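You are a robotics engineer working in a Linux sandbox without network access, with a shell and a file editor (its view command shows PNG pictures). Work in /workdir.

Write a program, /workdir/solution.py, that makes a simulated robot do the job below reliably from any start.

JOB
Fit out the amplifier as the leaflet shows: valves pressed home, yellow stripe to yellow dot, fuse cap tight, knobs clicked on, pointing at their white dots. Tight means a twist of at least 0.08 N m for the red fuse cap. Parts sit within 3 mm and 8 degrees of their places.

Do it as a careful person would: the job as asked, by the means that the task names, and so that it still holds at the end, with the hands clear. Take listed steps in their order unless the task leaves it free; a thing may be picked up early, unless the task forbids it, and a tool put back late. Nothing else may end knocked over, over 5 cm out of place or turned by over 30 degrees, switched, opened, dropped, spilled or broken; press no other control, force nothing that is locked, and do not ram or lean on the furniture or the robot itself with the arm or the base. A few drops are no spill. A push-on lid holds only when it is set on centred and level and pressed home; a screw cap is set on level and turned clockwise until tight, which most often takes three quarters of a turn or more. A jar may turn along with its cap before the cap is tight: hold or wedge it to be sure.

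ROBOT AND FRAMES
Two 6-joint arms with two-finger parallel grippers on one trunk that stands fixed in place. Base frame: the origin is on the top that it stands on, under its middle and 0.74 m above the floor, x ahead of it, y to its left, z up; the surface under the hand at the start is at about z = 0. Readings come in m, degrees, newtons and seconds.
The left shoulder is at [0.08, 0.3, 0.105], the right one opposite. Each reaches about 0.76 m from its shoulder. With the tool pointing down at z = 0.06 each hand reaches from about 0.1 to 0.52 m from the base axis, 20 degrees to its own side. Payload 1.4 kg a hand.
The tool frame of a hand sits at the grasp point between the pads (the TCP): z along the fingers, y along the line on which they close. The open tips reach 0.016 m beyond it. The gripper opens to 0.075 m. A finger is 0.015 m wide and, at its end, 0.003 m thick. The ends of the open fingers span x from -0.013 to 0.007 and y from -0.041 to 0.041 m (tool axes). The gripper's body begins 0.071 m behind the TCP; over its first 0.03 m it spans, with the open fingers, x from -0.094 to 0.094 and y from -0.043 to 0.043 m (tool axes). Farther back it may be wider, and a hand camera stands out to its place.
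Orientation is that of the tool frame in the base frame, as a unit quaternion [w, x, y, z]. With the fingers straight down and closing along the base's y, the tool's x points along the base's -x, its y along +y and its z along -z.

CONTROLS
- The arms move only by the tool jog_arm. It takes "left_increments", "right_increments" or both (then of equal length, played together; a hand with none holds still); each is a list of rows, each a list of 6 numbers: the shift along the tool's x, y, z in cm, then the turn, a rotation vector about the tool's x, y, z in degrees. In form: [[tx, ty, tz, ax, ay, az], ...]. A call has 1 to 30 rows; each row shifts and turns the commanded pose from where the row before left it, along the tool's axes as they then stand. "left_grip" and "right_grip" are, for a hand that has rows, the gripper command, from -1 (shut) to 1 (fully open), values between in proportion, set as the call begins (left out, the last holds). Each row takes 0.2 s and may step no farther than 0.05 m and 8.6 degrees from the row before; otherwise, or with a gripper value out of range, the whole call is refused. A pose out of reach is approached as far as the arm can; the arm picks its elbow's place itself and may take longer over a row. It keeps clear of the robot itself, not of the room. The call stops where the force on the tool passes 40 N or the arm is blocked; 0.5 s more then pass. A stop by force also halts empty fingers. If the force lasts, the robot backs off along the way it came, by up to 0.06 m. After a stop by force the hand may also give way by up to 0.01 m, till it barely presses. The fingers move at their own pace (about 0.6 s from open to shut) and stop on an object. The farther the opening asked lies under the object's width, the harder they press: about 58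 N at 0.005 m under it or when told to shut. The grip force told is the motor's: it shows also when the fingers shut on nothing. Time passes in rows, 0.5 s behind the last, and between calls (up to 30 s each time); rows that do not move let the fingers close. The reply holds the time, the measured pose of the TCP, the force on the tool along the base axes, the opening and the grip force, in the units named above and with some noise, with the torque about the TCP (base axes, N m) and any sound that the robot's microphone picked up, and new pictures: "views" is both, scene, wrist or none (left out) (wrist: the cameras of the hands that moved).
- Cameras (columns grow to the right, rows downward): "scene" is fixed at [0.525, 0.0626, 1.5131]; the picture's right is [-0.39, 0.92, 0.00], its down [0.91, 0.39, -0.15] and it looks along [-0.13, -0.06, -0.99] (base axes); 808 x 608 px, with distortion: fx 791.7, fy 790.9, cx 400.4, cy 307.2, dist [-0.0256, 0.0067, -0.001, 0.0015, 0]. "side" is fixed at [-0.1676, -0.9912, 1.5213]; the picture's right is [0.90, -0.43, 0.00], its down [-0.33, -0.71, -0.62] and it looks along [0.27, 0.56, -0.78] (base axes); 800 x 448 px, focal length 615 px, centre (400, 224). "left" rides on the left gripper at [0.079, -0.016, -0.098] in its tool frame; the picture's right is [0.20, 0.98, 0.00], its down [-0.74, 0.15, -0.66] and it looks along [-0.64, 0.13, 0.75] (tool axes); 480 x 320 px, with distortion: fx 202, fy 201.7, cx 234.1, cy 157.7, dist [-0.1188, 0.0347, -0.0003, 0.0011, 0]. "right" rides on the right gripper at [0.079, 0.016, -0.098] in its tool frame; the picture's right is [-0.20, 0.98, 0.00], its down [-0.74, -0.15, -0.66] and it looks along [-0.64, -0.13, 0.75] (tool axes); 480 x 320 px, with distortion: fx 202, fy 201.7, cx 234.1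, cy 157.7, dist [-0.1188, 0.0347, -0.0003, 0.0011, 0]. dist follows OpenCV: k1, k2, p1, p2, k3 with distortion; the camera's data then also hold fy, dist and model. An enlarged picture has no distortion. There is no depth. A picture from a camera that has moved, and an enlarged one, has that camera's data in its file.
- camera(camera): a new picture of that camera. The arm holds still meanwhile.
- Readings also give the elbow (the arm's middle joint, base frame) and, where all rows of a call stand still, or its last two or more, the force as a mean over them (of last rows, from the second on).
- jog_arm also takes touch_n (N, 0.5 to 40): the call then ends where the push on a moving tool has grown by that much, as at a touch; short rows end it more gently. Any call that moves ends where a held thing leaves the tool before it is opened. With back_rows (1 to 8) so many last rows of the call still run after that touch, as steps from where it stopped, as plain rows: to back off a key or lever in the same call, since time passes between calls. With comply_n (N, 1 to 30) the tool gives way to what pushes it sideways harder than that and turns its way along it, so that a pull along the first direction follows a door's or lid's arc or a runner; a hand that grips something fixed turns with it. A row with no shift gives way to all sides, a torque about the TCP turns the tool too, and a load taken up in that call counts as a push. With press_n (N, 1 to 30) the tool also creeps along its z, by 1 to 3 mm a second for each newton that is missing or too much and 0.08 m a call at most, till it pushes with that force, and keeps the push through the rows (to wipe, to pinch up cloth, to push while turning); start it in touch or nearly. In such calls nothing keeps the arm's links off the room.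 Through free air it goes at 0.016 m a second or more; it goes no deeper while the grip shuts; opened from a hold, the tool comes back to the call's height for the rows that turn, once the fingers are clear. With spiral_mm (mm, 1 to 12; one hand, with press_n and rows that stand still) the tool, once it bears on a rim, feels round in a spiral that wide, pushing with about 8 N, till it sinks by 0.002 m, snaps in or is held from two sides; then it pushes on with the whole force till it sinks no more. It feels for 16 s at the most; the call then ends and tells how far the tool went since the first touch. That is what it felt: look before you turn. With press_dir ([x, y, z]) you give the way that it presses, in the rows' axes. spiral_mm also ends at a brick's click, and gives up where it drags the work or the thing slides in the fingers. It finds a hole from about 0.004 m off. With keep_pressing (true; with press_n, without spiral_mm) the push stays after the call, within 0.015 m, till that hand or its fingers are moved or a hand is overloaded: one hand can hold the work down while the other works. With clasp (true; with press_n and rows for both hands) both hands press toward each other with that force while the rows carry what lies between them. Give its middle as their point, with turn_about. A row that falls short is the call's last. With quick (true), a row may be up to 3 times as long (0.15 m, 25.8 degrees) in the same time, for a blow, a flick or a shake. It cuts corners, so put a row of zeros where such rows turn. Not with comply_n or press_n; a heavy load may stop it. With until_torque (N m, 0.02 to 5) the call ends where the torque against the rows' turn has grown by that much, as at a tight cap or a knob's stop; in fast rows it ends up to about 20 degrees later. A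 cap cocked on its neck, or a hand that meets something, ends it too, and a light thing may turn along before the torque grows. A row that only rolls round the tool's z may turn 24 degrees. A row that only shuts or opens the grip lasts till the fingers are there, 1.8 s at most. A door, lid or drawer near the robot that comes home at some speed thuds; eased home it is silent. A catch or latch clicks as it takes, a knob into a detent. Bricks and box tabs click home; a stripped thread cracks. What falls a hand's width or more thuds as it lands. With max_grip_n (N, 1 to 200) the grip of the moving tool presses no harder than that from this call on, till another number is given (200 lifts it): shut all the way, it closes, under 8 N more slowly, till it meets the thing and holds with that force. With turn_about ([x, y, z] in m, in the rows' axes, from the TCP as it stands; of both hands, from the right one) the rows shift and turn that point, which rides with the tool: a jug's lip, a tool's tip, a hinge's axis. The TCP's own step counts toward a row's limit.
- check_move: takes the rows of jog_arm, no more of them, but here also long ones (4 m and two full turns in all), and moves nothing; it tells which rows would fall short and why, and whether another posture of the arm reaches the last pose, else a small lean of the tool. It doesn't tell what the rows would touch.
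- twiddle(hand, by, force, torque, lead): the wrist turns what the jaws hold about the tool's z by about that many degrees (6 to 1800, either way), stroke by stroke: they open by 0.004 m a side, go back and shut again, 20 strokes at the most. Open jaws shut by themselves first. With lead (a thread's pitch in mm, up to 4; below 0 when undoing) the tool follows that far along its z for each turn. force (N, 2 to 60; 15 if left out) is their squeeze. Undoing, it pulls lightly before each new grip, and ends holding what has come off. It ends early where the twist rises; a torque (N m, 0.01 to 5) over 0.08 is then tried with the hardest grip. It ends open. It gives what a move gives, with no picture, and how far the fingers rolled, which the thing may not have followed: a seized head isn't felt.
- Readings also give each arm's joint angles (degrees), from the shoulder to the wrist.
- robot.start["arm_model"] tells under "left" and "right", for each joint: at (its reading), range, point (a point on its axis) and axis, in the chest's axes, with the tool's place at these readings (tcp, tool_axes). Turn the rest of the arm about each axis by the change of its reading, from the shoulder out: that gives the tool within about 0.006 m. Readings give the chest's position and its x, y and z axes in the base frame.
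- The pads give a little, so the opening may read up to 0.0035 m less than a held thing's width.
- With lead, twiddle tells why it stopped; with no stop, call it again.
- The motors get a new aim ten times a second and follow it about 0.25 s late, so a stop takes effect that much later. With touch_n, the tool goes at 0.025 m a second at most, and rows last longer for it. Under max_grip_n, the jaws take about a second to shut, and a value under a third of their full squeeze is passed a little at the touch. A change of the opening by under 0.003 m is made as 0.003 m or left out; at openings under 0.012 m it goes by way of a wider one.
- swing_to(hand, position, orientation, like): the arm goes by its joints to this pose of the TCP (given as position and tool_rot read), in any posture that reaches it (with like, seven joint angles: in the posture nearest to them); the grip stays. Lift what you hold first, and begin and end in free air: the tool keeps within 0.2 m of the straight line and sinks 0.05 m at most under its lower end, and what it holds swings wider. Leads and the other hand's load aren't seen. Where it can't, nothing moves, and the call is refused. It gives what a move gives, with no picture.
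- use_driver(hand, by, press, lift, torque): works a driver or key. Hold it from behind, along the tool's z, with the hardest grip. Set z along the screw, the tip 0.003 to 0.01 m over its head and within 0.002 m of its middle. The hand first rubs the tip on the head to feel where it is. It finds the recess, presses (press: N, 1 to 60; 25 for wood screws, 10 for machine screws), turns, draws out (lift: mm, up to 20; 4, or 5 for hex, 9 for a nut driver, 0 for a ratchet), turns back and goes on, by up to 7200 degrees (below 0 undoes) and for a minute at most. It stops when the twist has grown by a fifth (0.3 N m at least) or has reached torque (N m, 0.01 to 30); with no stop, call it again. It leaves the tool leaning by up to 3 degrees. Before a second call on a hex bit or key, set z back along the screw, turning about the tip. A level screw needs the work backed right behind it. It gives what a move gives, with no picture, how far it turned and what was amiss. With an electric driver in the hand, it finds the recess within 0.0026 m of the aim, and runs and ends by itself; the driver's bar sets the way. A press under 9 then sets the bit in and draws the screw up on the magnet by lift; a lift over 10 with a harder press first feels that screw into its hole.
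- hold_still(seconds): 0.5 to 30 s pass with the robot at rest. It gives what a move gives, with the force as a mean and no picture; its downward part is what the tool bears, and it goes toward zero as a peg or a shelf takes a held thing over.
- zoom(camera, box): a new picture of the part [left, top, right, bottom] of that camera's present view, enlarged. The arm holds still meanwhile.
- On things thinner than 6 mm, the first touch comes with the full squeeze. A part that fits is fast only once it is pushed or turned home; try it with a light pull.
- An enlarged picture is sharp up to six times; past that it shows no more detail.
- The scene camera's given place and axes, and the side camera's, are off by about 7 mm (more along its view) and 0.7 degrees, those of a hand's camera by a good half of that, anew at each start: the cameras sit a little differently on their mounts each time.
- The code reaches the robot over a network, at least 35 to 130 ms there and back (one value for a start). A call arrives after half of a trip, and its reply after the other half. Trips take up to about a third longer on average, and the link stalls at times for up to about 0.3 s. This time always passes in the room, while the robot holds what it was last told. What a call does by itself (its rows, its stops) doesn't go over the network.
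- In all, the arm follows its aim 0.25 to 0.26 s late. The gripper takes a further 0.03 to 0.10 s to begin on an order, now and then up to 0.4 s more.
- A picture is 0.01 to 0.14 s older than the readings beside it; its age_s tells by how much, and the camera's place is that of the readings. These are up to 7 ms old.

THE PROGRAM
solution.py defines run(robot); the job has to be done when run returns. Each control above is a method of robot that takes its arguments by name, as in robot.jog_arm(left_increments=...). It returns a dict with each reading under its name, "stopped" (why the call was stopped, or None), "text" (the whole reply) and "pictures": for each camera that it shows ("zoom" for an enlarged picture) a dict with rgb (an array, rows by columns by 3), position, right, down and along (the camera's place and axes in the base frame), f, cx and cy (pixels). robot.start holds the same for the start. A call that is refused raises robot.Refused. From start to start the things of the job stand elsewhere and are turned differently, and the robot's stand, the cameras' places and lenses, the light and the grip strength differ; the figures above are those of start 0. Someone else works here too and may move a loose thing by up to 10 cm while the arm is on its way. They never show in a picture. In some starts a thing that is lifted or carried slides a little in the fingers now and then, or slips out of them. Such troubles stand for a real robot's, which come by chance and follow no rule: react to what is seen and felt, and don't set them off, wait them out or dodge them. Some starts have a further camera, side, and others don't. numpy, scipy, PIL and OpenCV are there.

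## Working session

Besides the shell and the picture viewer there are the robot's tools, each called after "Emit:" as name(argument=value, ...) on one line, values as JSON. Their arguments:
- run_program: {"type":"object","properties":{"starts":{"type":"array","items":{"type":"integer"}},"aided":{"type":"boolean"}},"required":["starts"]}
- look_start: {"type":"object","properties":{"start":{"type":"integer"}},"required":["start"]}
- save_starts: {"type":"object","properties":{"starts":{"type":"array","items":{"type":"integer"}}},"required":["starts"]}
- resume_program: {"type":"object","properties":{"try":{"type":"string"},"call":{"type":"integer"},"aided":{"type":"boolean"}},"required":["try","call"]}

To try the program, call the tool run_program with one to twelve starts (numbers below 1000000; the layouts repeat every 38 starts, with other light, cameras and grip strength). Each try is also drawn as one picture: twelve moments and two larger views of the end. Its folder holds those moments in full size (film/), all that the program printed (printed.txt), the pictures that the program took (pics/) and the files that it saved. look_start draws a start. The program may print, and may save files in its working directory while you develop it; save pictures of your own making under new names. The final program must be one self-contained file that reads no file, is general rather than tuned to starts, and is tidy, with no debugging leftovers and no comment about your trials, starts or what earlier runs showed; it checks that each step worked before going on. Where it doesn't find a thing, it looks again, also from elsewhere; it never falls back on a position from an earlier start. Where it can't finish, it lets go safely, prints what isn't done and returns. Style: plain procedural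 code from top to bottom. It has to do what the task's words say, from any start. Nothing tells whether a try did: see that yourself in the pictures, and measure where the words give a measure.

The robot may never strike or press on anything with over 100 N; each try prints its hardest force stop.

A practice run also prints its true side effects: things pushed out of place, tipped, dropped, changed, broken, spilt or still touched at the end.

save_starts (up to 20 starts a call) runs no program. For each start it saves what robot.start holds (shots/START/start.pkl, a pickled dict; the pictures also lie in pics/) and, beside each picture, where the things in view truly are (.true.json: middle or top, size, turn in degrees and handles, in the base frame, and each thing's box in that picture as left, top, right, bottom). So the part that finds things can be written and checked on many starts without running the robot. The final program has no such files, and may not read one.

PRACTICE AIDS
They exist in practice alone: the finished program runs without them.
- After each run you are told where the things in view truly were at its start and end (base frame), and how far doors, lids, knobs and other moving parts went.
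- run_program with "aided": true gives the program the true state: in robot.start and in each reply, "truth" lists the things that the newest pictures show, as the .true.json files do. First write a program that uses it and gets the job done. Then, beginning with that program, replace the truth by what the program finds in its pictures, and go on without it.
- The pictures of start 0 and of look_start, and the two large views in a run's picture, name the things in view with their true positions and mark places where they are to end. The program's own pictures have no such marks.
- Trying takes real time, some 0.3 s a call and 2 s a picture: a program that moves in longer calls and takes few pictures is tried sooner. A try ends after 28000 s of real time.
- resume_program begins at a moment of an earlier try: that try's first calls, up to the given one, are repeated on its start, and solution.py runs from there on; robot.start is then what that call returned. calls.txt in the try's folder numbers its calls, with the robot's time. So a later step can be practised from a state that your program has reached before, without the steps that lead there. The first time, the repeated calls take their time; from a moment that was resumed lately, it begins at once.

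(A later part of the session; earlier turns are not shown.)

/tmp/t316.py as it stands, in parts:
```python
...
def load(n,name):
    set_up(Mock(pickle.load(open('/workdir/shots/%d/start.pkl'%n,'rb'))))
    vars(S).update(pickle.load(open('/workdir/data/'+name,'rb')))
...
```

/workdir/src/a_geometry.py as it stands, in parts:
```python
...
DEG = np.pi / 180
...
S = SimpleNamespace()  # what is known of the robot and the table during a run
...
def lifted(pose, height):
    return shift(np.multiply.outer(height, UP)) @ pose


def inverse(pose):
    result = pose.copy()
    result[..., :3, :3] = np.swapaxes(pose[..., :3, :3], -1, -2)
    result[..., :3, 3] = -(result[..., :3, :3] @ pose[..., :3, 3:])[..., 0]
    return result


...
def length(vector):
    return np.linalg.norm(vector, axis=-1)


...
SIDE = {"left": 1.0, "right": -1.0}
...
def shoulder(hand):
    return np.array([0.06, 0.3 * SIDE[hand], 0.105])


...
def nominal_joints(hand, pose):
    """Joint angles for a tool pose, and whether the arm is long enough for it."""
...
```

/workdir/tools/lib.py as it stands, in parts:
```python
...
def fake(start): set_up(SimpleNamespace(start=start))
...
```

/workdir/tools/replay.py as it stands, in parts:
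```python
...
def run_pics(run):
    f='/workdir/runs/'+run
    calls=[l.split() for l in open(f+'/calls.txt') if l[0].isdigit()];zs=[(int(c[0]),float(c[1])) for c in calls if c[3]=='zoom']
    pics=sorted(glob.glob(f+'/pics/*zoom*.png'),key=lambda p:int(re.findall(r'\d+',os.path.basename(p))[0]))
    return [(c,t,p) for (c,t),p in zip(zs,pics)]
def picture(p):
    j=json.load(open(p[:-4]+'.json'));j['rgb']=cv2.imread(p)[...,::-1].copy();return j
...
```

```bash
cd /workdir; cat src/i_handling.py
```

```text
# ---------------------------------------------------------------- taking and leaving parts

def held_pose(hand):
    return tool(hand) @ S.arm[hand].hold


def uphill(hand):
    """The turn about the tool's y axis that brings its z axis nearest to straight up."""
    return np.arctan2(*tool(hand)[2, [0, 2]])


def fit_hold(hand, view):
    """The held part's pose in a picture, and whether it has slid.

    The picture tells little of depth, so the part stays as it was gripped unless it has plainly sunk or swung.
    """
    arm, kind, frame = S.arm[hand], S.arm[hand].held.kind, tool_at(hand, view.joints)

    def fit(upward, drop, pivot, doubts):
        level = turn(1, upward)
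        slide = level @ shift(-drop * MM * UP) @ turn(1, pivot * DEG) @ inverse(level)
        start = thing(kind, frame @ slide @ arm.gripped)
        return fit_outline(start, [view], frame @ level, np.repeat([MM, DEG], 3) * doubts, solid_things(arm.held))

    stood = lean(turn(1, -arm.upward) @ arm.gripped) < 20 * DEG
    firm, score = fit(arm.upward, 0, 0, (1.2, 0.7, 0.05, 1, 0.7 if stood else 2, 1))
    options = [(score, firm)]
    hidden = gap(toward_eye(view, corners(arm.held)), 0.0, solid_things(arm.held), -1.0, 0.0) < -MM
    if hidden.mean() < 0.3 and kind != "fuse":  # a finger's edge may pass for a fuse
        for upward, drop in lattice((arm.upward, uphill(hand)), np.arange(4, 0.3 * HEIGHT[kind] / MM, 7)):
            pose, found = fit(upward, drop, 0, (1, 0.7, 2.5, 1, 1.5, 1))
            far = length((pose - firm)[:3, 3]) > min(4 * MM, HEIGHT[kind] / 7)
            options.append((found / (1.1 if kind in VALVES else 1.2) * (far and found > 0.45), pose))
        for pivot in (0,) if max(found for found, _ in options) > 0.55 else (0, -20, 20, -40, 40):
            pose, found = fit(arm.upward, 0, pivot, (4, 0.7, 4, 1, 9, 1))
            options.append((found / (1.3 if kind in VALVES else 1.55) * (found > 0.45), pose))
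    best = np.argmax([found for found, _ in options])
    S.scores = round(score, 2), round(max([found for found, _ in options[1:]] or [0]), 2), best  # dev
    return options[best][1], best > 0


def measure_hold(hand):
    """Look how the part sits in the fingers."""
    arm, item = S.arm[hand], S.arm[hand].held
    if not holds(hand, arm.route.width - 3 * MM):
        raise Setback(f"the {NAMES[item.kind]} has slipped from the fingers")
    item.pose = held_pose(hand)
    view = look(hand, around(corners(item), 0.014))
    frame, (item.pose, has_slid) = tool_at(hand, view.joints), fit_hold(hand, view)
    log('hold', *S.scores[:2], 'apart %d' % S.scores[2], 'SLID' * bool(has_slid), 'moved', (inverse(frame) @ item.pose - arm.gripped)[:3, 3] * 1000, to_vector(inverse(frame) @ item.pose @ inverse(arm.gripped))[3:] / DEG, 'w %.1f' % (arm.opening * 1000), versus(item, view))  # dev
    if item.kind in MARKED:
        before, known = item.pose, item.kind == "knob" and item.mark == "exact"
        if not measure_spin(item, view) and item.kind in VALVES and item.mark != "exact" and stripe_due(item, view):
            item.pose, item.mark = item.pose @ turn(2, 130 * DEG), "unseen"  # it has to be on another side
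        log('  spin', item.mark, item.profile)  # dev
        change = heading(inverse(before) @ item.pose)
        if known and abs(change) < 8 * DEG:  # a pointer shows less well in the hand than on the table
            item.pose = before @ turn(2, 0.35 * change)
    arm.hold = inverse(frame) @ item.pose
    arm.gripped = arm.hold if has_slid else arm.gripped @ turn(2, heading(inverse(arm.gripped) @ arm.hold))


def holds(hand, width):
    """Whether the fingers stand as far apart as something of this width would keep them."""
    return S.arm[hand].opening > max(width - 7 * MM, 2 * MM)


def reach_for(hand, item, grip, opening):
    """Bring the open fingers round a part, after a last look at it."""
    park(OTHER[hand])
    if opening < S.arm[hand].asked:
        set_jaws(hand, opening)
    S.shunned.append(item.pose @ grip)  # till it has worked
    travel(hand, nearest_joints(hand, backed_off(hand, item.kind, item.pose, grip)))
    set_jaws(hand, opening)
    expected, view = middle(item), close_look(hand, item)
    score = refit(item, [view], 1 * MM, slack(item))
    trial = stand_in(item)
    if doubtful(item, score, 0.55) and (wider := settle(trial, [view], 1.5 * MM, slack(item))) > score + 0.06:
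        item.pose, score = trial.pose, wider
    log('reach', item.kind, hand, round(score, 2), (middle(item) - expected) * 1000, versus(item, view))  # dev
    if score < 0.3 or length(middle(item) - expected) > 8 * MM:
        raise Setback(f"the {NAMES[item.kind]} is not where it was")
    ready, grasp = backed_off(hand, item.kind, item.pose, grip), item.pose @ grip
    for pose in [ready] + list(between(ready, grasp, 0.02)):
        glide(hand, pose)
        miss = steer(hand, pose, FINGERTIP / 2, 1 * MM)
        if miss > 3 * MM:
            raise Setback(f"something is in the fingers' way, {miss / MM:.0f} mm off")
    S.shunned.pop()


def shut(hand, item, width):
    """Close the fingers on a part and check that they hold it."""
    arm, opening = S.arm[hand], S.arm[hand].asked
    set_jaws(hand, 0.0, SQUEEZE[item.kind])
    send(hand, [arm.aim] * 2)
    if not holds(hand, width) or arm.opening > width + 4 * MM:
        log('  shut at', arm.opening * 1000)  # dev
        if arm.opening < 2 * MM and not tipped(item.pose):
            refute(item)
        S.shunned.append(tool(hand))
        set_jaws(hand, opening)
        raise Setback(f"the fingers did not close on the {NAMES[item.kind]}")


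def pick_up(route):
    hand, item, arm = route.hand, route.item, S.arm[route.hand]
    item.checked = False
    reach_for(hand, item, route.skew @ route.grip, route.opening)
    if item.kind == "fuse" and tipped(item.pose):  # so thin that the fingertips have to touch down beside it
        bias = arm.aim - joints_for(hand, tool(hand))[0]
        send(hand, [bearing(hand, lifted(tool(hand), -3 * MM), FINGERTIP, 1) + bias] * 3, 0.12)
    shut(hand, item, route.width)
    if item.mark == "exact" and lean(item.pose) > 1:  # closing fingers may roll a lying valve
        item.mark = "rough"
    arm.held, arm.hold, item.pose = item, inverse(route.grip), item.pose @ route.skew
    item.checked = item.handled = True
    arm.hold[[0, 2], 3] = (inverse(tool(hand)) @ item.pose)[[0, 2], 3]
    arm.gripped, arm.upward = arm.hold, uphill(hand)
    arm.refuge, arm.route = lifted(tool(hand), 0.022), route
    glide(hand, arm.refuge)


def drag(route):
    """Rest the fingertips on a lying part and draw it over the table."""
    hand, item, arm = route.hand, route.item, S.arm[route.hand]
    item.checked, item.drags = False, item.drags + 1
    reach_for(hand, item, inverse(item.pose) @ lifted(item.pose @ route.grip, 5 * MM), route.opening)
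    start, item.mark = item.pose @ route.grip, "unseen"
    bias = arm.aim - joints_for(hand, lifted(start, 5 * MM))[0]
    arm.refuge, lead = None, np.zeros(3)
    for part in [*np.linspace(0, 1, int(length(route.move) / 0.02) + 2), 1, 1]:
        wanted = shift(part * route.move) @ start
        send(hand, [bearing(hand, shift(lead - 2 * MM * UP) @ wanted, FINGERTIP, 5) + bias] * 2, 0.12)
        behind = carry(wanted, FINGERTIP) - carry(tool(hand), FINGERTIP)
        log('  dragging', round(part, 2), behind * 1000, S.reply[hand + '_force'])  # dev
        if behind[2] > 8 * MM:  # the fingertips have slid off
            break
        lead = lead + 0.7 * behind * [1, 1, 0]
        lead = unit(lead) * min(length(lead), 0.025)
    log('  dragged', route.move * 1000, (tool(hand) - start)[:3, 3] * 1000, S.reply[hand + '_force'])  # dev
    item.pose = shift((tool(hand) - start)[:3, 3] * [1, 1, 0]) @ item.pose
    relax(hand)
    set_jaws(hand, route.opening + 6 * MM)
    glide(hand, lifted(tool(hand), 0.012))
    S.shunned.append(start)  # in case that the part has not come along


def hover(hand, pose):
    """Bring the held part to a pose, and note how far the joints' aim has to lead them for that."""
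    arm, target = S.arm[hand], pose @ inverse(S.arm[hand].hold)
    glide(hand, target)
    steer(hand, target, arm.hold[:3, 3])
    arm.bias = arm.aim - joints_for(hand, target)[0]


def aim_for(hand, pose, force=0.0):
    """The joint aim with which the held part, held up at a pose, presses down with a force."""
    arm = S.arm[hand]
    return bearing(hand, pose @ inverse(arm.hold), arm.hold[:3, 3], force) + arm.bias


def offset(hand, pose):
    return (held_pose(hand) - pose)[:3, 3]


def tap(hand, pose, depth, force, first=()):
    """Lower the held part from just over a pose to some depth under it, adding a light force."""
    steps = ((4 * MM, 0), (4 * MM, 0), (-depth / 2, 0), (-depth, force), (-depth, force))
    send(hand, [*first] + [aim_for(hand, lifted(pose, height), push) for height, push in steps], 0.12)


def feel_height(hand, goal, ledge):
    """Touch down beside the way in to learn how low the held part truly hangs.

    The picture of the hold leaves its depth in doubt, so most of a small error lies along the line of sight.
    A large one means that the part has sunk in the fingers.
    """
    arm = S.arm[hand]
    beside = shift(-(11 if arm.held.kind == "cap" else 8) * MM * S.chassis.pose[:3, 1]) @ lifted(goal, ledge)
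    hover(hand, lifted(beside, 6 * MM))
    for lower in (0.0, 4 * MM, 8 * MM):
        tap(hand, lifted(beside, -lower), 3 * MM, 4)
        error = offset(hand, beside)[2] + 0.5 * MM
        log('  felt', offset(hand, beside) * 1000, S.reply[hand + '_force'])  # dev
        if error > -4 * MM - lower:
            break
    else:
        raise Setback(f"the {NAMES[arm.held.kind]} does not touch down")
    ray, small = unit(held_pose(hand)[:3, 3] - camera_pose(hand)[:3, 3]), abs(error) < 4 * MM
    change = -error * np.r_[small * ray[:2] * ray[2] / (ray[2] ** 2 + 0.3), 1]
    log('  change', change * 1000, round(ray[2], 2))  # dev
    send(hand, [aim_for(hand, lifted(beside, error + 5 * MM))] * 3, 0.12)
    arm.gripped = arm.hold = shift(change @ tool(hand)[:3, :3]) @ (arm.hold if small else arm.gripped)
    arm.upward = uphill(hand)
    if not small:
        measure_hold(hand)


def seek(hand, goal, ledge, play):
    """Tap round about, at the likeliest place first, till the held part sinks past a ledge.

    Returns the goal, moved sideways to where the part went in.  A part with much `play` is lowered deep but
    without force, as force makes the arm give way sideways where nothing holds it.
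    """
    depth, force = (3 * MM, 4) if play < 2 * MM else (7.5 * MM, 0)
    hover(hand, lifted(goal, ledge + 4 * MM))
    places = lattice(*[np.arange(-14, 15) * play / 3] * 2, [0])
    odds = (1 + (0.6 * length(places) / play) ** 2) ** -2.5
    near = np.exp(-(length(places[:, None] - places) / play) ** 4)
    drift, aims = np.zeros(3), []
    for _ in range(20):
        target = places[(near @ odds).argmax()]
        tap(hand, shift(target - drift) @ lifted(goal, ledge), depth, force, aims)
        reached = offset(hand, goal) * [1, 1, 0]
        log('  tap', round(ledge * 1000), target[:2] * 1000, offset(hand, goal) * 1000, S.reply[hand + '_force'])  # dev
        if 1.5 * MM < ledge - offset(hand, goal)[2] <= 3 * MM:  # half way in, held back by friction
            sink(hand, shift(reached) @ goal, ledge - depth - MM, 2 * force or 2)
        if ledge - offset(hand, goal)[2] > 3 * MM:
            return shift(reached if force else target) @ goal
        drift += 0.4 * (reached - target)
        odds *= 1 - 0.8 * np.exp(-(length(places - reached) / play) ** 4)
        aims = [aim_for(hand, shift(reached) @ lifted(goal, ledge + 5 * MM))]
    send(hand, aims, 0.12)
    raise Setback(f"the {NAMES[S.arm[hand].held.kind]} does not go in")


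def sink(hand, goal, height, force):
    """Press the held part lightly toward a height over its goal; returns the height that it gets to."""
    send(hand, [aim_for(hand, lifted(goal, height), force)] * 2, 0.12)
    log('  sink', round(height * 1000), force, offset(hand, goal) * 1000, S.reply[hand + '_force'], S.reply.get('heard', ''))  # dev
    return offset(hand, goal)[2]


def relax(hand):
    send(hand, [S.arm[hand].joints] * 2, 0.3)


def can_turn(hand, pose):
    """Whether the arm has room to turn the held part to this pose."""
    arm = S.arm[hand]
    joints, room = joints_for(hand, pose @ inverse(arm.hold))
    return (room > DEG and abs(joints[4]) < 84 * DEG
            and clearance(hand, joints[None], finger_balls(arm.opening), obstacles(hand))[0] > 0)


def find_key(hand, goal):
    """Turn a valve to and fro till the key of its spigot drops into the slot; returns the goal as then turned."""
    for angle in (0, 8, -8, -16, 16, 24, -24, -32, 32):
        tried = goal @ turn(2, angle * DEG)
        if (not angle or can_turn(hand, tried)) and sink(hand, tried, 5 * MM, 9) < 6.8 * MM:
            return tried
    S.arm[hand].held.mark = "unseen"
    raise Setback("the valve's key does not find its slot")


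def centre_key(hand, goal):
    """Turn a valve lightly within its key's play; if the slot stops it early, returns the goal in the slot's middle."""
    angles = [angle for angle in (11, -11, 18, -18, 25, -25) if can_turn(hand, goal @ turn(2, angle * DEG))]
    for angle in angles[:2] if angles[:2] == [11, -11] else angles:
        tried, way = goal @ turn(2, angle * DEG), np.sign(angle)
        sink(hand, tried, 5 * MM, 3)
        lag = way * heading(inverse(held_pose(hand)) @ tried)
        log('  key', angle, lag / DEG, S.reply[hand + '_torque'][2])  # dev
        if lag > 1.7 * DEG:
            middle_of_slot = tried @ turn(2, -way * (lag + KEY_PLAY))
            return middle_of_slot if can_turn(hand, middle_of_slot) else goal
    return goal


def press_home(hand, goal):
    """Give a valve or a knob a firm push, harder if need be, till it snaps home."""
    free = sink(hand, goal, 5 * MM * (S.arm[hand].held.kind in VALVES), 9)
    for force in (20, 25, 30, 35):
        light, firm = (aim_for(hand, lifted(goal, offset(hand, goal)[2]), push) for push in (9, force))
        with suppress(Setback):  # the robot may end a hard push by itself
            send(hand, [light, firm, firm, firm, light])
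        relax(hand)
        log('  relaxed', force, S.clicked, offset(hand, goal) * 1000, to_vector(inverse(goal) @ held_pose(hand))[3:] / DEG)  # dev
        if S.clicked or offset(hand, goal)[2] < free - 3 * MM:
            return
    raise Setback(f"the {NAMES[S.arm[hand].held.kind]} does not snap home")


def let_go(hand, opening, pose):
    """Open the fingers and draw them off the part, which stays at a pose."""
    arm, item = S.arm[hand], S.arm[hand].held
    relax(hand)
    set_jaws(hand, opening)
    arm.refuge = backed_off(hand, item.kind, held_pose(hand), inverse(arm.hold))
    arm.held, item.pose = None, pose
    glide(hand, arm.refuge)


def carry_over(hand, pose, height):
    """Take the held part to some height over a pose; returns whether it is then still held as was thought."""
    arm = S.arm[hand]
    log('put', arm.held.kind, pose[:3, 3] * 1000, 'lean', round(lean(pose) / DEG), 'tilt', round(180 - lean(arm.hold) / DEG))  # dev
    travel(hand, nearest_joints(hand, lifted(pose, height) @ inverse(arm.hold)))
    before = arm.hold
    measure_hold(hand)
    change = to_vector(arm.hold @ inverse(before))
    return length(change[:3]) < 5 * MM and length(change[3:]) < 6 * DEG


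def set_aside(hand, pose, opening, regardless):
    """Leave the held part in a hole of a block or on the table; if `regardless`, even where it stops short."""
    item, block = S.arm[hand].held, in_block(S.arm[hand].held.kind, pose)
    if block:
        trial, view = stand_in(block), look(hand)
        score = refit(trial, [view], 1.5 * MM)
        log('  block', round(score, 2), round(colour_match(trial, [view]), 2), (trial.pose @ inverse(block.pose) @ pose - pose)[:3, 3] * 1000, versus(trial, view))  # dev
        if score < 0.18 and colour_match(block, [view]) < 0.25:
            raise Setback(f"the {block.kind} is not where it was")
        if score > 0.4:
            pose, block.pose = trial.pose @ inverse(block.pose) @ pose, trial.pose
        pose = seek(hand, pose, 13.5 * MM, (3 if item.kind in VALVES else 1.5) * MM)
    else:
        hover(hand, lifted(pose, 5 * MM))
    if sink(hand, pose, 0.0, 2.5) > 11 * MM and not regardless:
        raise Setback(f"the {NAMES[item.kind]} does not go down")
    item.checked = item.kind in VALVES and item.mark == "exact" and lean(pose) < 1 and not regardless
    let_go(hand, opening, shift(offset(hand, pose) * [1, 1, 0]) @ pose)
    if item.kind in BORES:
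        way, tilt = np.arctan2(*pose[1::-1, 2]), round(lean(pose) / (90 * DEG)) * 90 * DEG
        item.pose, item.mark = shift(middle(item) * [1, 1, 0]) @ turn(2, way) @ resting(item.kind, tilt), "unseen"


def insert(hand, seat, opening):
    """Fit the held part into its seat, let go, and check that it is there."""
    item, goal = S.arm[hand].held, seat
    ledges, S.clicked = np.array(LEDGES[item.kind]) * MM, False
    if item.kind not in ("can", "fuse"):
        feel_height(hand, seat, ledges[0])
    if item.kind in ("cap", "can"):  # it passes the fuse or the glass with room to spare
        hover(hand, lifted(seat, ledges[0] + 4 * MM))
        ledges = ledges[1:]
    for ledge in ledges:
        goal = seek(hand, goal, ledge, (2 if item.kind == "can" else 1.5) * MM)
    if item.kind in VALVES:
        goal = centre_key(hand, find_key(hand, goal))
    elif all(sink(hand, goal, -3 * MM, force) > 0.55 * ledges[-1] for force in (0, 3)):
        raise Setback(f"the {NAMES[item.kind]} does not go down")
    if item.kind in MARKED:
        press_home(hand, goal)
    seat, item.home = lifted(seat, -4 * MM * (item.kind == "fuse")), True
    let_go(hand, opening, seat)
    view = close_look(hand, item)
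    score = refit(item, [view], (1.2 if item.kind in VALVES else 0.7) * MM, 2 * MM)
    if item.kind == "knob":
        measure_spin(item, view)
    error = to_vector(inverse(seat) @ item.pose)
    log('seated', round(score, 2), error * np.repeat([1000, 1 / DEG], 3), item.kind == 'knob' and item.profile, versus(item, view))  # dev
    if score < 0.4 or abs(error[2]) > 3 * MM or abs(error[5]) > 5 * DEG:
        item.pose = seat
        score = inspect(item, 2 * MM)
        error = to_vector(inverse(seat) @ item.pose)
        log('  again', error * np.repeat([1000, 1 / DEG], 3))  # dev
    allowed = (8 if S.clicked else 4) * MM  # a snap tells the depth better than a picture does
    if score < 0.25 or abs(error[2]) > allowed or (item.kind == "knob" and abs(error[5]) > 6 * DEG):
        item.home = item.checked = False
        raise Setback(f"the {NAMES[item.kind]} is not in its seat")
    item.pose = seat


def put_down(route):
    """Leave the held part in its seat if this grip allows, else where a better grip can be had."""
    route.tries += 1
    pose, seated = choose_place(route)
    if route.direct and not seated:
        S.shunned.append(route.seat @ route.grip)
        route.direct = False
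    S.shunned.append(pose @ inverse(S.arm[route.hand].hold))
    if not carry_over(route.hand, pose, (LEDGES[route.item.kind][0] + 7 if seated else 20) * MM):
        log('  hold changed')  # dev
        route.tries -= 0.75  # the place is chosen anew
    elif seated:
        insert(route.hand, pose, route.width + 8 * MM)
    else:
        set_aside(route.hand, pose, route.width + 8 * MM, route.tries > 3)
        route.item.rests += 1
        if route.item.rests > 1:  # this place stays shunned, as it may lead round in a circle
            return
    S.shunned.pop()


def stroke_for(cap):
    """The hand and the longest run of grips through which it can turn the cap clockwise."""
    grips, width, _ = grip_families("cap")[0]
    lowest_place, strokes = lifted(cap.pose, HOLDER_TOP - 7 * MM - THREAD - cap.pose[2, 3]), []
    for hand in SIDE:
        costs = grip_costs(hand, cap, lowest_place, grips, THREAD, width + 9 * MM)
        for tilt, first in np.ndindex(grips.shape[1], STEPS):
            azimuths = (first - np.arange(16)) % STEPS
            along = costs[azimuths, tilt]
            for count in range(3, np.isfinite(np.cumsum(along)).sum() + 1):
                merit = np.log(count - 1.5) - 0.3 * along[:count].max() - 2 * grips[0, tilt, 2, 2]
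                strokes.append((merit, hand, grips[azimuths[:count], tilt]))
    if not strokes:
        raise Setback("there is no room to turn the fuse cap")
    return max(strokes, key=lambda stroke: stroke[0])[1:]


def twist(hand, poses):
    """Turn the gripped cap through these tool poses; returns how far the hand lags and which torque it meets."""
    try:
        send(hand, [bearing(hand, pose, FINGERTIP / 2, 2) for pose in [*poses, poses[-1]]], 0.7)
    except Setback:
        return np.array([np.pi, 0.0])
    log('  lag', round(to_vector(tool(hand) @ inverse(poses[-1]))[5] / DEG, 2), S.reply[hand + '_torque'], S.reply[hand + '_grasp_force'])  # dev
    return np.array([to_vector(tool(hand) @ inverse(poses[-1]))[5], S.reply[hand + "_torque"][2]])


def screw_on(cap):
    """Turn the cap, stroke by stroke, till it has stood against the fingers' twist in three grips running."""
    hand, grips = stroke_for(cap)
    width, seat = GRIPS["cap"][0][2] * MM, S.chassis.pose @ shift(HOLDER - 7 * MM * UP)
    reach_for(hand, cap, grips[0], width + 9 * MM)
    log('stroke', hand, 10 * (len(grips) - 1), 'tilt', np.arccos(-grips[0, 2, 2]) / DEG)  # dev
    place, turned, stands, readings = cap.pose, 0, 0, [np.zeros(2)] * 3
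    while stands < 3 and turned < 1800:
        poses = lifted(place, seat[2, 3] - place[2, 3] - min((turned + 60) / 360 * LEAD, THREAD)) @ grips
        steer(hand, poses[0], FINGERTIP / 2, 1 * MM)
        shut(hand, cap, width)
        for steps in np.array_split(np.arange(1, len(grips)), (len(grips) + 2) // 4):
            readings.append(twist(hand, poses[steps]))
            stands = (stands + 1) * (readings[-1] - np.percentile(readings, 35, 0) > [1 * DEG, 0.13]).any()
            turned += 10 * len(steps)
            if stands:
                break
        log('  turned', turned, stands)  # dev
        set_jaws(hand, width + 9 * MM)
        send(hand, joints_for(hand, poses[[*range(steps[-1], 0, -2), 0, 0]])[0], 0.8)
    glide(hand, backed_off(hand, "cap", place, grips[0]))
    cap.pose, view = lifted(place, seat[2, 3] - place[2, 3] - THREAD), close_look(hand, cap)
    refit(cap, [view], 0.7 * MM, 2 * MM)
    log('screwed', (cap.pose - seat)[:3, 3] * 1000, versus(cap, view))  # dev
    if stands < 3 or cap.pose[2, 3] > seat[2, 3] - THREAD / 2:
        raise Setback("the fuse cap is not tight")
    S.tight = True
```

```bash
cd /workdir; export OMP_NUM_THREADS=1 OPENBLAS_NUM_THREADS=1; cat src/c_motion.py; sed -n 100,200p src/a_geometry.py; cat tools/replay.py | head -80; cat tools/lib.py; ls runs/056_start328/pics | sed -n 1,6p
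```

```text
# ---------------------------------------------------------------- moving

HEADROOM = 0.13  # all loose things are lower than this
LEEWAY = np.array([0.8, 1.2, 1.2, 2.5, 2.5, 2.5]) * DEG  # how far an aim may lead a joint in free air


def read_pose(reply, hand):
    pose = shift(reply[hand + "_position"])
    pose[:3, :3] = Rotation.from_quat(reply[hand + "_tool_rot"], scalar_first=True).as_matrix()
    return pose


def take_in(reply):
    for hand, arm in S.arm.items():
        arm.joints = nominal_joints(hand, read_pose(reply, hand))[0]
        arm.opening = reply[hand + "_grip_width"]
    S.reply, S.clicked = reply, S.clicked or "snap" in str(reply.get("heard"))


def tool(hand):
    return tool_at(hand, S.arm[hand].joints)


def subdivided(start, end, step):
    """Joint rows from just after `start` to `end`, none farther apart than `step`."""
    return np.linspace(start, end, int(np.abs(end - start).max() / step) + 2)[1:]


def row_poses(hand, start, end, pace):
    """Nominal tool poses, one per row, along a straight line in joint space."""
    poses = link_frames(hand, np.vstack([start, subdivided(start, end, 0.25 * DEG)]))[6]
    steps = to_vector(inverse(poses[:-1]) @ poses[1:])
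    effort = np.maximum(length(steps[:, :3]) / 0.04, length(steps[:, 3:]) / (7.5 * DEG))
    effort = np.r_[0, np.cumsum(np.maximum(effort, np.abs(end - start).max() / len(steps) / (9 * DEG)))] / pace
    shares = np.interp(np.linspace(0, effort[-1], int(effort[-1]) + 2)[1:], effort, np.linspace(0, 1, len(effort)))
    return list(link_frames(hand, start + shares[:, None] * (end - start))[6])


def send(hand, aims, pace=1.0, **options):
    """Lead the commanded joints through these aims; a repeated aim makes a pause."""
    arm = S.arm[hand]
    poses = [link_frames(hand, arm.aim)[6]]
    for start, end in zip([arm.aim] + list(aims), aims):
        poses += row_poses(hand, start, end, pace)
    poses = np.array(poses)
    rows = (to_vector(inverse(poses[:-1]) @ poses[1:]) * np.repeat([100, 1 / DEG], 3)).tolist()
    arm.aim = np.array(aims[-1])
    for first in range(0, len(rows), 30):
        take_in(S.robot.jog_arm(**{hand + "_increments": rows[first:first + 30]}, **options))
        reason = S.reply["stopped"] or next((told for key, told in S.reply.items() if "out of reach" in key), None)
        if reason:
            command(hand, arm.joints)
            raise Setback(f"the {hand} arm stopped: {reason}")


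def command(hand, joints):
    """State the joints' aim outright; rows only add to it, and their small errors add up."""
    pose, S.arm[hand].aim = link_frames(hand, joints)[6], joints
    try:
        take_in(S.robot.swing_to(hand=hand, position=pose[:3, 3].tolist(), like=S.reply[hand + "_joint angles"],
                                 orientation=Rotation.from_matrix(pose[:3, :3]).as_quat(scalar_first=True).tolist()))
    except S.robot.Refused:
        log('SWING REFUSED')  # dev
        take_in(S.robot.hold_still(seconds=0.5))


def set_jaws(hand, opening, force=200):
    arm = S.arm[hand]
    arm.asked = opening
    send(hand, [arm.aim], **{hand + "_grip": float(np.clip(opening / 0.0375 - 1, -1, 1))}, max_grip_n=force)


def load_balls(hand):
    """Balls for the fingers as they stand and for what they hold."""
    arm = S.arm[hand]
    balls = finger_balls(max(arm.opening, arm.asked))
    if arm.held:
        load = part_balls(arm.held.kind)
        balls = np.vstack([balls, np.c_[carry(arm.hold, load[:, :3]), load[:, 3]]])
    return balls


def obstacles(hand, *spared):
    spared = spared + tuple(arm.held for arm in S.arm.values())
    things = [item for item in S.things if not any(item is other for other in spared)]
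    return things + arm_things(OTHER[hand], S.arm[OTHER[hand]].joints)


def lowest(hand, joints, balls):
    """Height of the lowest point of the hand and its load."""
    balls, tools = np.vstack([balls, body_balls(hand)]), tool_at(hand, joints)
    return (tools[..., 2, :3] @ balls[:, :3].T - balls[:, 3]).min(-1) + tools[..., 2, 3]


def plan_path(hand, start, end, margin, climb):
    """Joint waypoints that keep a margin to everything, by growing trees from both ends.

    Away from its ends the path climbs (metres per radian) over whatever may stand about unseen.
    """
    balls, things = load_balls(hand), obstacles(hand)
    ends = np.array([start, end])
    at_ends, low_ends = clearance(hand, ends, balls, things) - 2 * MM, lowest(hand, ends, balls) - 2 * MM
    weights = np.array([1.0, 1.0, 0.8, 0.5, 0.4, 0.3])

    def free_part(a, b):
        rows = subdivided(a * weights, b * weights, 1.2 * DEG) / weights
        from_ends = length((rows[:, None] - ends) * weights)
        needed = np.minimum(margin, (at_ends + 0.05 * from_ends).min(1))
        height = np.minimum(HEADROOM, (low_ends + climb * from_ends).min(1))
        blocked = np.flatnonzero((clearance(hand, rows, balls, things) < needed) | (lowest(hand, rows, balls) < height))
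        return rows[:max(blocked[0] - 1, 0)] if len(blocked) else rows, not len(blocked)

    def grow(tree, target):
        parent = length((np.array([node for node, _ in tree]) - target) * weights).argmin()
        rows, reached = free_part(tree[parent][0], target)
        if len(rows):
            tree.append((rows[-1], parent))
        return len(rows) > 0, reached

    def branch(tree):
        nodes, index = [], len(tree) - 1
        while index is not None:
            node, index = tree[index]
            nodes.append(node)
        return nodes

    if free_part(start, end)[1]:
        return [end]
    trees = [(start, None)], [(end, None)]
    for attempt in range(500):
        one, other = trees[attempt % 2], trees[1 - attempt % 2]
        spread = min(8 + attempt / 2, 60) * DEG
        target = one[0][0] + S.random.uniform(0, 0.6) * (other[0][0] - one[0][0]) + S.random.normal(0, spread, 6)
        target = np.clip(target, LOW + 4 * DEG, HIGH - 4 * DEG)
        target[2] = max(target[2], -60 * DEG)
        if grow(one, target)[0] and grow(other, one[-1][0])[1]:
            break
    else:
        return None
    path = branch(trees[0])[::-1] + branch(trees[1])[1:]
    for _ in range(30):
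        i, j = np.sort(S.random.uniform(0, len(path) - 1, 2))
        a, b = (path[int(k)] + k % 1 * (path[int(k) + 1] - path[int(k)]) for k in (i, j))
        if int(i) < int(j) and free_part(a, b)[1]:
            path = path[:int(i) + 1] + [a, b] + path[int(j) + 1:]
    kept = [0]
    while kept[-1] < len(path) - 1:
        kept.append(next(k for k in range(len(path) - 1, kept[-1], -1)
                         if k == kept[-1] + 1 or free_part(path[kept[-1]], path[k])[1]))
    return [path[k] for k in kept[1:]]


def travel(hand, joints):
    """Go to these joint readings round whatever is in the way."""
    arm = S.arm[hand]
    for margin, climb in ((0.03, 0.2), (0.02, 0.05), (0.01, 0.0)):
        path = plan_path(hand, arm.aim, joints, margin, climb)
        if path:
            arm.refuge = None
            send(hand, np.repeat(path, 2, axis=0))
            if np.abs(arm.aim - arm.joints).max() > 0.8 * DEG:
                was = (arm.aim - arm.joints) / DEG  # dev
                command(hand, joints)
                log('  resync', hand, was, (arm.aim - arm.joints) / DEG)  # dev
            arm.refuge = tool(hand)  # where to draw back to after a setback
            return
    raise Setback(f"no free path for the {hand} arm")


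def parked(hand, swing=125):
    return np.array([swing * SIDE[hand], -15, 10, 75, 0, 0]) * DEG


def park(hand, swing=125):
    if np.abs(S.arm[hand].aim - parked(hand, swing)).max() > DEG:
        travel(hand, parked(hand, swing))


def between(start, end, step=0.012):
    """Poses along a straight line from just after `start` to `end`."""
    change = to_vector(inverse(start) @ end)
    count = int(max(length(change[:3]) / step, length(change[3:]) / (4 * DEG))) + 2
    return start @ from_vector(np.linspace(0, 1, count)[1:, None] * change)


def nearest_joints(hand, pose):
    """Joint readings for a pose; where it is just out of reach, the fingertips keep to it and the tool leans."""
    joints, room = joints_for(hand, pose)
    if room > 0.5 * DEG:
        return joints
    low, high = np.maximum(LOW + DEG, [-9, -9, -64 * DEG, -9, -9, -9]), HIGH - DEG

    def misfit(trial):
        change = to_vector(shift(-FINGERTIP) @ inverse(pose) @ tool_at(hand, trial) @ shift(FINGERTIP))
        return change / np.repeat([1.5 * MM, 10 * DEG], 3)

    fit = least_squares(misfit, np.clip(joints, low + 0.01, high - 0.01), bounds=(low, high))
    if length(fit.fun) > 1:
        raise Setback(f"a pose is out of the {hand} arm's reach")
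    return fit.x


def glide(hand, pose):
    """Move the tool along a straight line."""
    arm = S.arm[hand]
    joints = [nearest_joints(hand, step) for step in between(tool(hand), pose)]
    send(hand, joints + np.clip(arm.aim - arm.joints, -0.5 * DEG, 0.5 * DEG), 0.3)


def steer(hand, pose, point, tolerance=0.7 * MM):
    """Correct the tool's pose till a point on it is in place, the height counting less; returns what is left."""
    arm, wanted = S.arm[hand], nearest_joints(hand, pose)
    for corrections in range(7):
        miss = length((carry(tool(hand), point) - carry(pose, point)) * [1, 1, 0.5])
        if miss < tolerance or corrections == 6:
            return miss
        send(hand, [wanted + np.clip(arm.aim - wanted + 0.8 * (wanted - arm.joints), -LEEWAY, LEEWAY)])


def bearing(hand, pose, point, force):
    """The joint aim with which the tool, held up at this pose, presses down at a point with a force."""
    joints = joints_for(hand, pose)[0]
    return joints + joint_torques(true_frames(hand, joints), carry(pose, point), -force * UP) / STIFFNESS
    """A function of many rows, worked out a batch at a time to save memory."""
    return np.concatenate([function(rows[first:first + size]) for first in range(0, max(len(rows), 1), size)])


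def lattice(*axes):
    """All combinations of the given coordinates, one per row."""
    return np.stack(np.meshgrid(*axes, indexing="ij"), -1).reshape(-1, len(axes))


# ---------------------------------------------------------------- arm kinematics

SIDE = {"left": 1.0, "right": -1.0}
OTHER = {"left": "right", "right": "left"}
UPPER_ARM, FOREARM, WRIST = 0.264, np.array([0.245, 0.0, 0.06]), 0.074
FLANGE = turn(1, np.pi / 2) @ shift([0.044, 0.0, 0.1663])
FINGERTIP = 17.5 * MM * UP  # in the tool frame
STIFFNESS = np.array([80.0, 80.0, 80.0, 10.0, 10.0, 10.0])  # N m / rad
LINK_MASS = np.array([1.47, 0.98, 0.87, 0.7])
JOINT_AXIS = (2, 1, 1, 1, 2, 0)
LOW = np.array([-148, -88, -88, -88, -88, -118]) * DEG
HIGH = np.array([148, 118, 85, 88, 88, 118]) * DEG


def shoulder(hand):
    return np.array([0.06, 0.3 * SIDE[hand], 0.105])


def link_frames(hand, joints):
    """Nominal frames of the six joints, then of the tool."""
    steps = (shoulder(hand), [0.02, 0, 0], [0, 0, UPPER_ARM], FOREARM, [WRIST, 0, 0], [0, 0, 0])
    frames = [np.eye(4)]
    for k, step in enumerate(steps):
        frames.append(frames[-1] @ shift(step) @ turn(JOINT_AXIS[k], joints[..., k]))
    return frames[1:] + [frames[-1] @ FLANGE]


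def nominal_joints(hand, pose):
    """Joint angles for a tool pose, and whether the arm is long enough for it."""
    wrist = pose @ inverse(FLANGE)
    reach = wrist[..., :3, 3] - shoulder(hand)
    swing = np.arctan2(reach[..., 1], reach[..., 0])
    axes = turn(2, -swing) @ wrist
    pitch = np.arctan2(-axes[..., 2, 0], axes[..., 0, 0])
    out = np.hypot(reach[..., 0], reach[..., 1]) - 0.02 - WRIST * np.cos(pitch)
    up = reach[..., 2] + WRIST * np.sin(pitch)
    span, fore = np.hypot(out, up), length(FOREARM)
    at_shoulder = (UPPER_ARM ** 2 + span ** 2 - fore ** 2) / (2 * UPPER_ARM * span)
    at_elbow = (span ** 2 - UPPER_ARM ** 2 - fore ** 2) / (2 * UPPER_ARM * fore)
    second = np.arctan2(out, up) - np.arccos(np.clip(at_shoulder, -1, 1))
    third = np.arccos(np.clip(at_elbow, -1, 1)) - np.arctan2(FOREARM[0], FOREARM[2])
    joints = np.stack([swing, second, third, wrap(pitch - second - third),
                       np.arcsin(np.clip(axes[..., 1, 0], -1, 1)),
                       np.arctan2(-axes[..., 1, 2], axes[..., 1, 1])], -1)
    return joints, np.abs(at_elbow) < 1


def joint_torques(frames, point, force):
    """Torque about each joint of a force that acts at a point."""
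    return np.stack([(np.cross(point - frame[..., :3, 3], force) * frame[..., :3, axis]).sum(-1)
                     for frame, axis in zip(frames, JOINT_AXIS)], -1)


def gravity_torques(hand, joints):
    frames = link_frames(hand, joints)
    origin = [frame[..., :3, 3] for frame in frames]
    centres = ((origin[1] + origin[2]) / 2, (origin[2] + origin[3]) / 2, origin[4],
               carry(frames[6], [-0.044, 0, -0.1]))
    return sum(joint_torques(frames, centre, -9.8 * mass * UP) * (np.arange(6) <= last)
               for centre, mass, last in zip(centres, LINK_MASS, (1, 2, 3, 5)))


def true_frames(hand, joints, errors=None):
    """Where the links truly are at these joint readings.

    `errors` has four rows: joint zeros, joint sag per N m, the pose error of
    the arm's base, and that of the camera's mount.
    """
    zero, sag, base, _ = S.arm[hand].errors if errors is None else errors
    base = shift(shoulder(hand)) @ from_vector(base) @ shift(-shoulder(hand))
    return [base @ frame for frame in link_frames(hand, joints + zero + sag * gravity_torques(hand, joints))]


def tool_at(hand, joints):
    return true_frames(hand, joints)[6]


def joints_for(hand, pose):
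    """Joint readings at which the tool truly has a pose, and their room to the joint limits."""
    zero, sag, base, _ = S.arm[hand].errors
    base = shift(shoulder(hand)) @ from_vector(base) @ shift(-shoulder(hand))
    joints, reached = nominal_joints(hand, inverse(base) @ pose)
    joints = joints - zero - sag * gravity_torques(hand, joints - zero)
    bend = np.maximum(joints[..., 2] + np.arctan2(FOREARM[0], FOREARM[2]), 0)
    spare_reach = (UPPER_ARM + length(FOREARM)) * (1 - np.cos(bend / 2)) - 2.5 * MM
    room = np.minimum(np.minimum(joints - LOW, HIGH - joints).min(-1), spare_reach / (2.2 * MM) * DEG)
    return joints, np.where(reached, room, -1.0)
"""usage: replay.py RUN [solution file] -- replays a run's preparation from its saved pictures; saves data/rp_RUN.pkl"""
import sys,json,re
exec(open('/workdir/tools/lib.py').read());exec(open('/workdir/tools/mock.py').read())
def run_pics(run):
    f='/workdir/runs/'+run
    calls=[l.split() for l in open(f+'/calls.txt') if l[0].isdigit()];zs=[(int(c[0]),float(c[1])) for c in calls if c[3]=='zoom']
    pics=sorted(glob.glob(f+'/pics/*zoom*.png'),key=lambda p:int(re.findall(r'\d+',os.path.basename(p))[0]))
    return [(c,t,p) for (c,t),p in zip(zs,pics)]
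def picture(p):
    j=json.load(open(p[:-4]+'.json'));j['rgb']=cv2.imread(p)[...,::-1].copy();return j
class Done(Exception):pass
class Replay(Mock):
    def __init__(self,start,run):
        super().__init__(start);self.pics=run_pics(run);self.k=0
    def zoom(self,camera,box):
        c,t,p=self.pics[self.k];self.k+=1;j=picture(p);S.calls=c
        P=S.scene_pose if camera=='scene' else self.T[camera]@S.arm[camera].mount
        if length(P[:3,3]-j['position'])>.04: raise Done('diverged at call %d (%s, off %.3f)'%(c,camera,length(P[:3,3]-j['position'])))
        return {'pictures':{'zoom':j}}
def log(*a): print('[%d]'%getattr(S,'calls',0),*a,flush=True)
def save(name): pickle.dump({k:v for k,v in vars(S).items() if k!='robot'},open('/workdir/data/'+name,'wb'))
def listing():
    for it in S.things:
        if it.kind in STOCK: print('  ',it.kind,middle(it)*100,'lean',round(lean(it.pose)/DEG),it.mark,'scan %.2f'%getattr(it,'score',0),getattr(it,'scores',''))
if __name__=='__main__':
    run=sys.argv[1];n=run.split('start')[1]
    set_up(Replay(pickle.load(open('/workdir/shots/%s/start.pkl'%n,'rb')),run))
    def checkpoint(name): save('rp_%s_cal.pkl'%run);log('calibrated')
    try: prepare()
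    except Done as e: print(e)
    listing();save('rp_%s.pkl'%run)
# offline access to the program's modules
import glob,pickle,sys,os,time
for f in sorted(glob.glob('/workdir/src/[a-z]_*.py')): exec(compile(open(f).read(),f,'exec'))
np.set_printoptions(precision=2,suppress=True,linewidth=170)
def fake(start): set_up(SimpleNamespace(start=start))
def drawn(view,items,others=(),size=None,crop=None):
    im=view.rgb.astype(np.uint8);K=2;im=cv2.resize(im,None,fx=K,fy=K,interpolation=cv2.INTER_CUBIC)
    for it in items:
        P=edge_profiles(view,it,2*MM,others)[0]
        for u in (project(view,P) if len(P) else []): cv2.circle(im,tuple(np.rint((u+.5)*K-.5).astype(int)),1,(0,255,0),-1)
    if crop is not None:
        u=project(view,middle(items[0]));w=int(crop*view.f/length(middle(items[0])-view.pose[:3,3])*K);im=cv2.getRectSubPix(im,(w,w),tuple(map(float,u*K)))
    return im if size is None else cv2.resize(im,size,interpolation=cv2.INTER_AREA)
def sheet(ims,cols,name='view/a.png'):
    ims=list(ims)+[ims[0]*0]*(-len(ims)%cols);cv2.imwrite('/workdir/'+name,np.vstack([np.hstack(ims[k:k+cols]) for k in range(0,len(ims),cols)])[...,::-1])
def log(*a): print(*a)
def versus(it,view=None): return ''
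def checkpoint(n): pass
def keep_views(*a): pass
000_left.json
000_left.png
000_right.json
000_right.png
000_scene.json
000_scene.png
```

```bash
cd /workdir; export OMP_NUM_THREADS=1 OPENBLAS_NUM_THREADS=1; cat > /tmp/j328.py <<'E'
import sys
src=open('/workdir/tools/replay.py').read().split("if __name__")[0];exec(src)
import glob
sp=glob.glob('/workdir/shots/*/start.pkl')
st=pickle.load(open('/workdir/shots/328/start.pkl' if os.path.exists('/workdir/shots/328/start.pkl') else '/workdir/shots/24/start.pkl','rb'))
fake(st)
for c,t,p in run_pics('056_start328'):
    if 1320<t<1640:
        j=picture(p)
        if j['position'][2]>.9: continue
        print(c,t,os.path.basename(p),[k for k in j if k not in('rgb',)] if c==884 else '')
        P=np.eye(4);P[:3,0],P[:3,1],P[:3,2],P[:3,3]=j['right'],j['down'],j['along'],j['position']
        for h in SIDE:
            T=P@inverse(S.arm[h].mount)
            q,ok=nominal_joints(h,T)
            if ok and abs(q[0])<90*DEG and length(T[:3,3]-shoulder(h))<.5: print('   ',h,T[:3,3]*1000,q/DEG, ' lower 20mm:',nominal_joints(h,lifted(T,-.02))[0]/DEG)
E
python3 /tmp/j328.py; cat src/d_cameras.py | sed -n 1,90p
```

```text
811 1323.7 870_zoom.png 
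    right [ 481.64 -191.19   50.67] [ -0.9   36.41  -7.64  59.68  56.86 -82.28]  lower 20mm: [ -0.9   37.75  -5.13  55.82  56.86 -82.28]
814 1332.2 873_zoom.png 
    right [ 480.82 -181.59   48.2 ] [ 30.36  38.62 -11.71  65.19 -54.8   90.14]  lower 20mm: [ 30.36  39.86  -9.09  61.33 -54.8   90.14]
815 1332.4 874_zoom.png 
    right [ 480.82 -181.59   48.2 ] [ 30.36  38.63 -11.72  65.21 -54.8   90.14]  lower 20mm: [ 30.36  39.86  -9.1   61.35 -54.8   90.14]
852 1435.7 913_zoom.png 
    right [ 482.8  -194.1    56.36] [ -1.32  41.28 -16.8   72.3   57.05 -92.56]  lower 20mm: [ -1.32  42.37 -14.01  68.42  57.05 -92.56]
853 1435.8 914_zoom.png 
    right [ 482.8  -194.1    56.36] [ -1.32  41.27 -16.79  72.29  57.05 -92.56]  lower 20mm: [ -1.32  42.36 -14.01  68.41  57.05 -92.56]
866 1450.7 927_zoom.png 
    right [ 440.44 -258.25  155.74] [  2.47  14.79  -9.1   72.16  23.13 -81.21]  lower 20mm: [  2.47  14.32  -3.95  67.48  23.13 -81.21]
870 1456.2 931_zoom.png 
    right [ 482.66 -218.5    53.22] [ -4.57  42.6  -18.17  76.32  56.65 -97.84]  lower 20mm: [ -4.57  43.7  -15.42  72.47  56.65 -97.84]
881 1466.8 942_zoom.png 
    right [ 479.86 -195.43   55.5 ] [ -1.55  40.97 -15.97  72.41  57.17 -93.01]  lower 20mm: [ -1.55  42.09 -13.23  68.55  57.17 -93.01]
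884 1475.7 945_zoom.png ['position', 'right', 'down', 'along', 'f', 'cx', 'cy', 'age_s']
    left [306.98 213.37 106.45] [-42.16 -25.73  49.73  30.11  42.64 -20.05]  lower 20mm: [-42.16 -24.5   53.72  24.89  42.64 -20.05]
902 1514.3 964_zoom.png 
    left [306.44 213.37 112.8 ] [-42.81 -25.84  48.56  31.69  43.7  -20.16]  lower 20mm: [-42.81 -24.75  52.61  26.55  43.7  -20.16]
922 1552.6 984_zoom.png 
    right [ 481.28 -192.63   55.19] [ -0.95  32.54  -2.52  52.34  56.09 -74.62]  lower 20mm: [ -0.95  33.94   0.01  48.4   56.09 -74.62]
923 1552.8 985_zoom.png 
    right [ 481.31 -192.85   55.3 ] [ -0.98  32.52  -2.51  52.34  56.09 -74.64]  lower 20mm: [ -0.98  33.92   0.02  48.41  56.09 -74.64]
938 1584.9 1001_zoom.png 
    right [ 431.91 -257.25  155.95] [  4.09  12.59  -6.58  70.65  19.81 -76.49]  lower 20mm: [  4.09  12.16  -1.49  65.99  19.81 -76.49]
944 1605.5 1007_zoom.png 
    right [ 440.41 -189.56   57.79] [ 30.48   7.07  37.68   0.67 -36.99   3.69]  lower 20mm: [ 30.48   9.71  40.    -4.3  -36.99   3.69]
955 1616.5 1018_zoom.png 
    right [ 469.04 -193.41   60.72] [ 27.29  11.07  32.38   0.36 -34.26   1.31]  lower 20mm: [ 27.29  13.51  34.65  -4.36 -34.26   1.31]
958 1624.2 1021_zoom.png 
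    left [300.86 228.67 118.92] [  4.13 -37.99  54.88  28.3  -39.47  30.46]  lower 20mm: [  4.13 -37.4   59.24  23.36 -39.47  30.46]
967 1635.8 1030_zoom.png 
    left [282.24 244.84 107.05] [ 11.45 -42.03  58.47  32.68 -44.81  37.54]  lower 20mm: [ 11.45 -41.45  62.86  27.72 -44.81  37.54]


# ---------------------------------------------------------------- cameras

def stated_pose(picture):
    axes = np.stack([picture["right"], picture["down"], picture["along"]], 1)
    pose = shift(picture["position"])
    pose[:3, :3] = Rotation.from_matrix(axes).as_matrix()
    return pose


def hand_camera(hand, joints, errors=None):
    errors = S.arm[hand].errors if errors is None else errors
    return true_frames(hand, joints, errors)[6] @ S.arm[hand].mount @ from_vector(errors[3])


def camera_pose(camera):
    return S.scene_pose if camera == "scene" else hand_camera(camera, S.arm[camera].joints)


def raw_pixels(camera, pose, points):
    """Where points fall in a camera's plain, distorted picture."""
    lens = S.lens[camera]
    local = carry(inverse(pose), points)
    flat = local[..., :2] / np.maximum(local[..., 2:], 1e-3)
    square = np.minimum((flat ** 2).sum(-1, keepdims=True), 3.0)
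    k1, k2 = lens.get("dist", (0, 0))[:2]
    return flat * (1 + k1 * square + k2 * square ** 2) * lens["f"] + [lens["cx"], lens["cy"]]


def picture_size(camera):
    return np.array(S.lens[camera]["rgb"].shape[1::-1])


def in_frame(camera, pose, points, border):
    pixels = raw_pixels(camera, pose, points)
    return ((pixels > border) & (pixels < picture_size(camera) - border)).all(-1)


def around(points, border):
    """Points that enclose the given ones with a border."""
    return (np.atleast_2d(points)[:, None] + border * np.vstack([np.eye(3), -np.eye(3)])).reshape(-1, 3)


def look(camera, points=None):
    """An undistorted picture that is enlarged to just show these points."""
    size = picture_size(camera)
    centre, half = size / 2, size / 2
    if points is not None:
        pixels = np.clip(raw_pixels(camera, camera_pose(camera), points), 0, size)
        half = half * np.clip(((np.ptp(pixels, axis=0) + 6) / size).max(), 1 / 6, 1)
        centre = np.clip((pixels.min(0) + pixels.max(0)) / 2, half, size - half)
    picture = S.robot.zoom(camera=camera, box=[int(round(v)) for v in np.r_[centre - half, centre + half]])
    return as_view(camera, picture["pictures"]["zoom"])


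def as_view(camera, picture):
    view = SimpleNamespace(camera=camera, rgb=np.uint8(picture["rgb"]), f=picture["f"],
                           centre=np.array([picture["cx"], picture["cy"]]) - 0.5, pose=S.scene_pose,
                           size=np.array(picture["rgb"].shape[1::-1]), colours={})
    if camera != "scene":
        view.joints = nominal_joints(camera, stated_pose(picture) @ inverse(S.arm[camera].mount))[0]
        view.pose = hand_camera(camera, view.joints)
    view.robot = robot_balls(view)
    return view


def project(view, points, pose=None):
    local = carry(inverse(view.pose if pose is None else pose), points)
    return local[..., :2] / np.maximum(local[..., 2:], 1e-3) * view.f + view.centre


def sample(view, points, image=None):
    """The picture's values at world points (..., 3); NaN outside the picture."""
    image = view.rgb if image is None else image
    pixels = np.clip(project(view, points.reshape(-1, 3)), -9, 9999).astype(np.float32)
    padded = np.resize(pixels, (len(pixels) // 1000 + 1, 1000, 2))
    values = cv2.remap(image, padded, None, cv2.INTER_LINEAR).reshape((-1,) + image.shape[2:])[:len(pixels)]
    values = values.astype(np.float32)
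    column, row = pixels.T
    values[(column < 0) | (row < 0) | (column > view.size[0] - 1) | (row > view.size[1] - 1)] = np.nan
    return values.reshape(points.shape[:-1] + image.shape[2:])


def plane_points(pose, half, step):
    """A grid on the x-y plane of a pose; the first index runs along x."""
    xs, ys = (np.arange(-round(h / step), round(h / step) + 1) * step for h in np.broadcast_to(half, 2))
    return carry(pose, lattice(xs, ys, [0.0])).reshape(len(xs), len(ys), 3)
```

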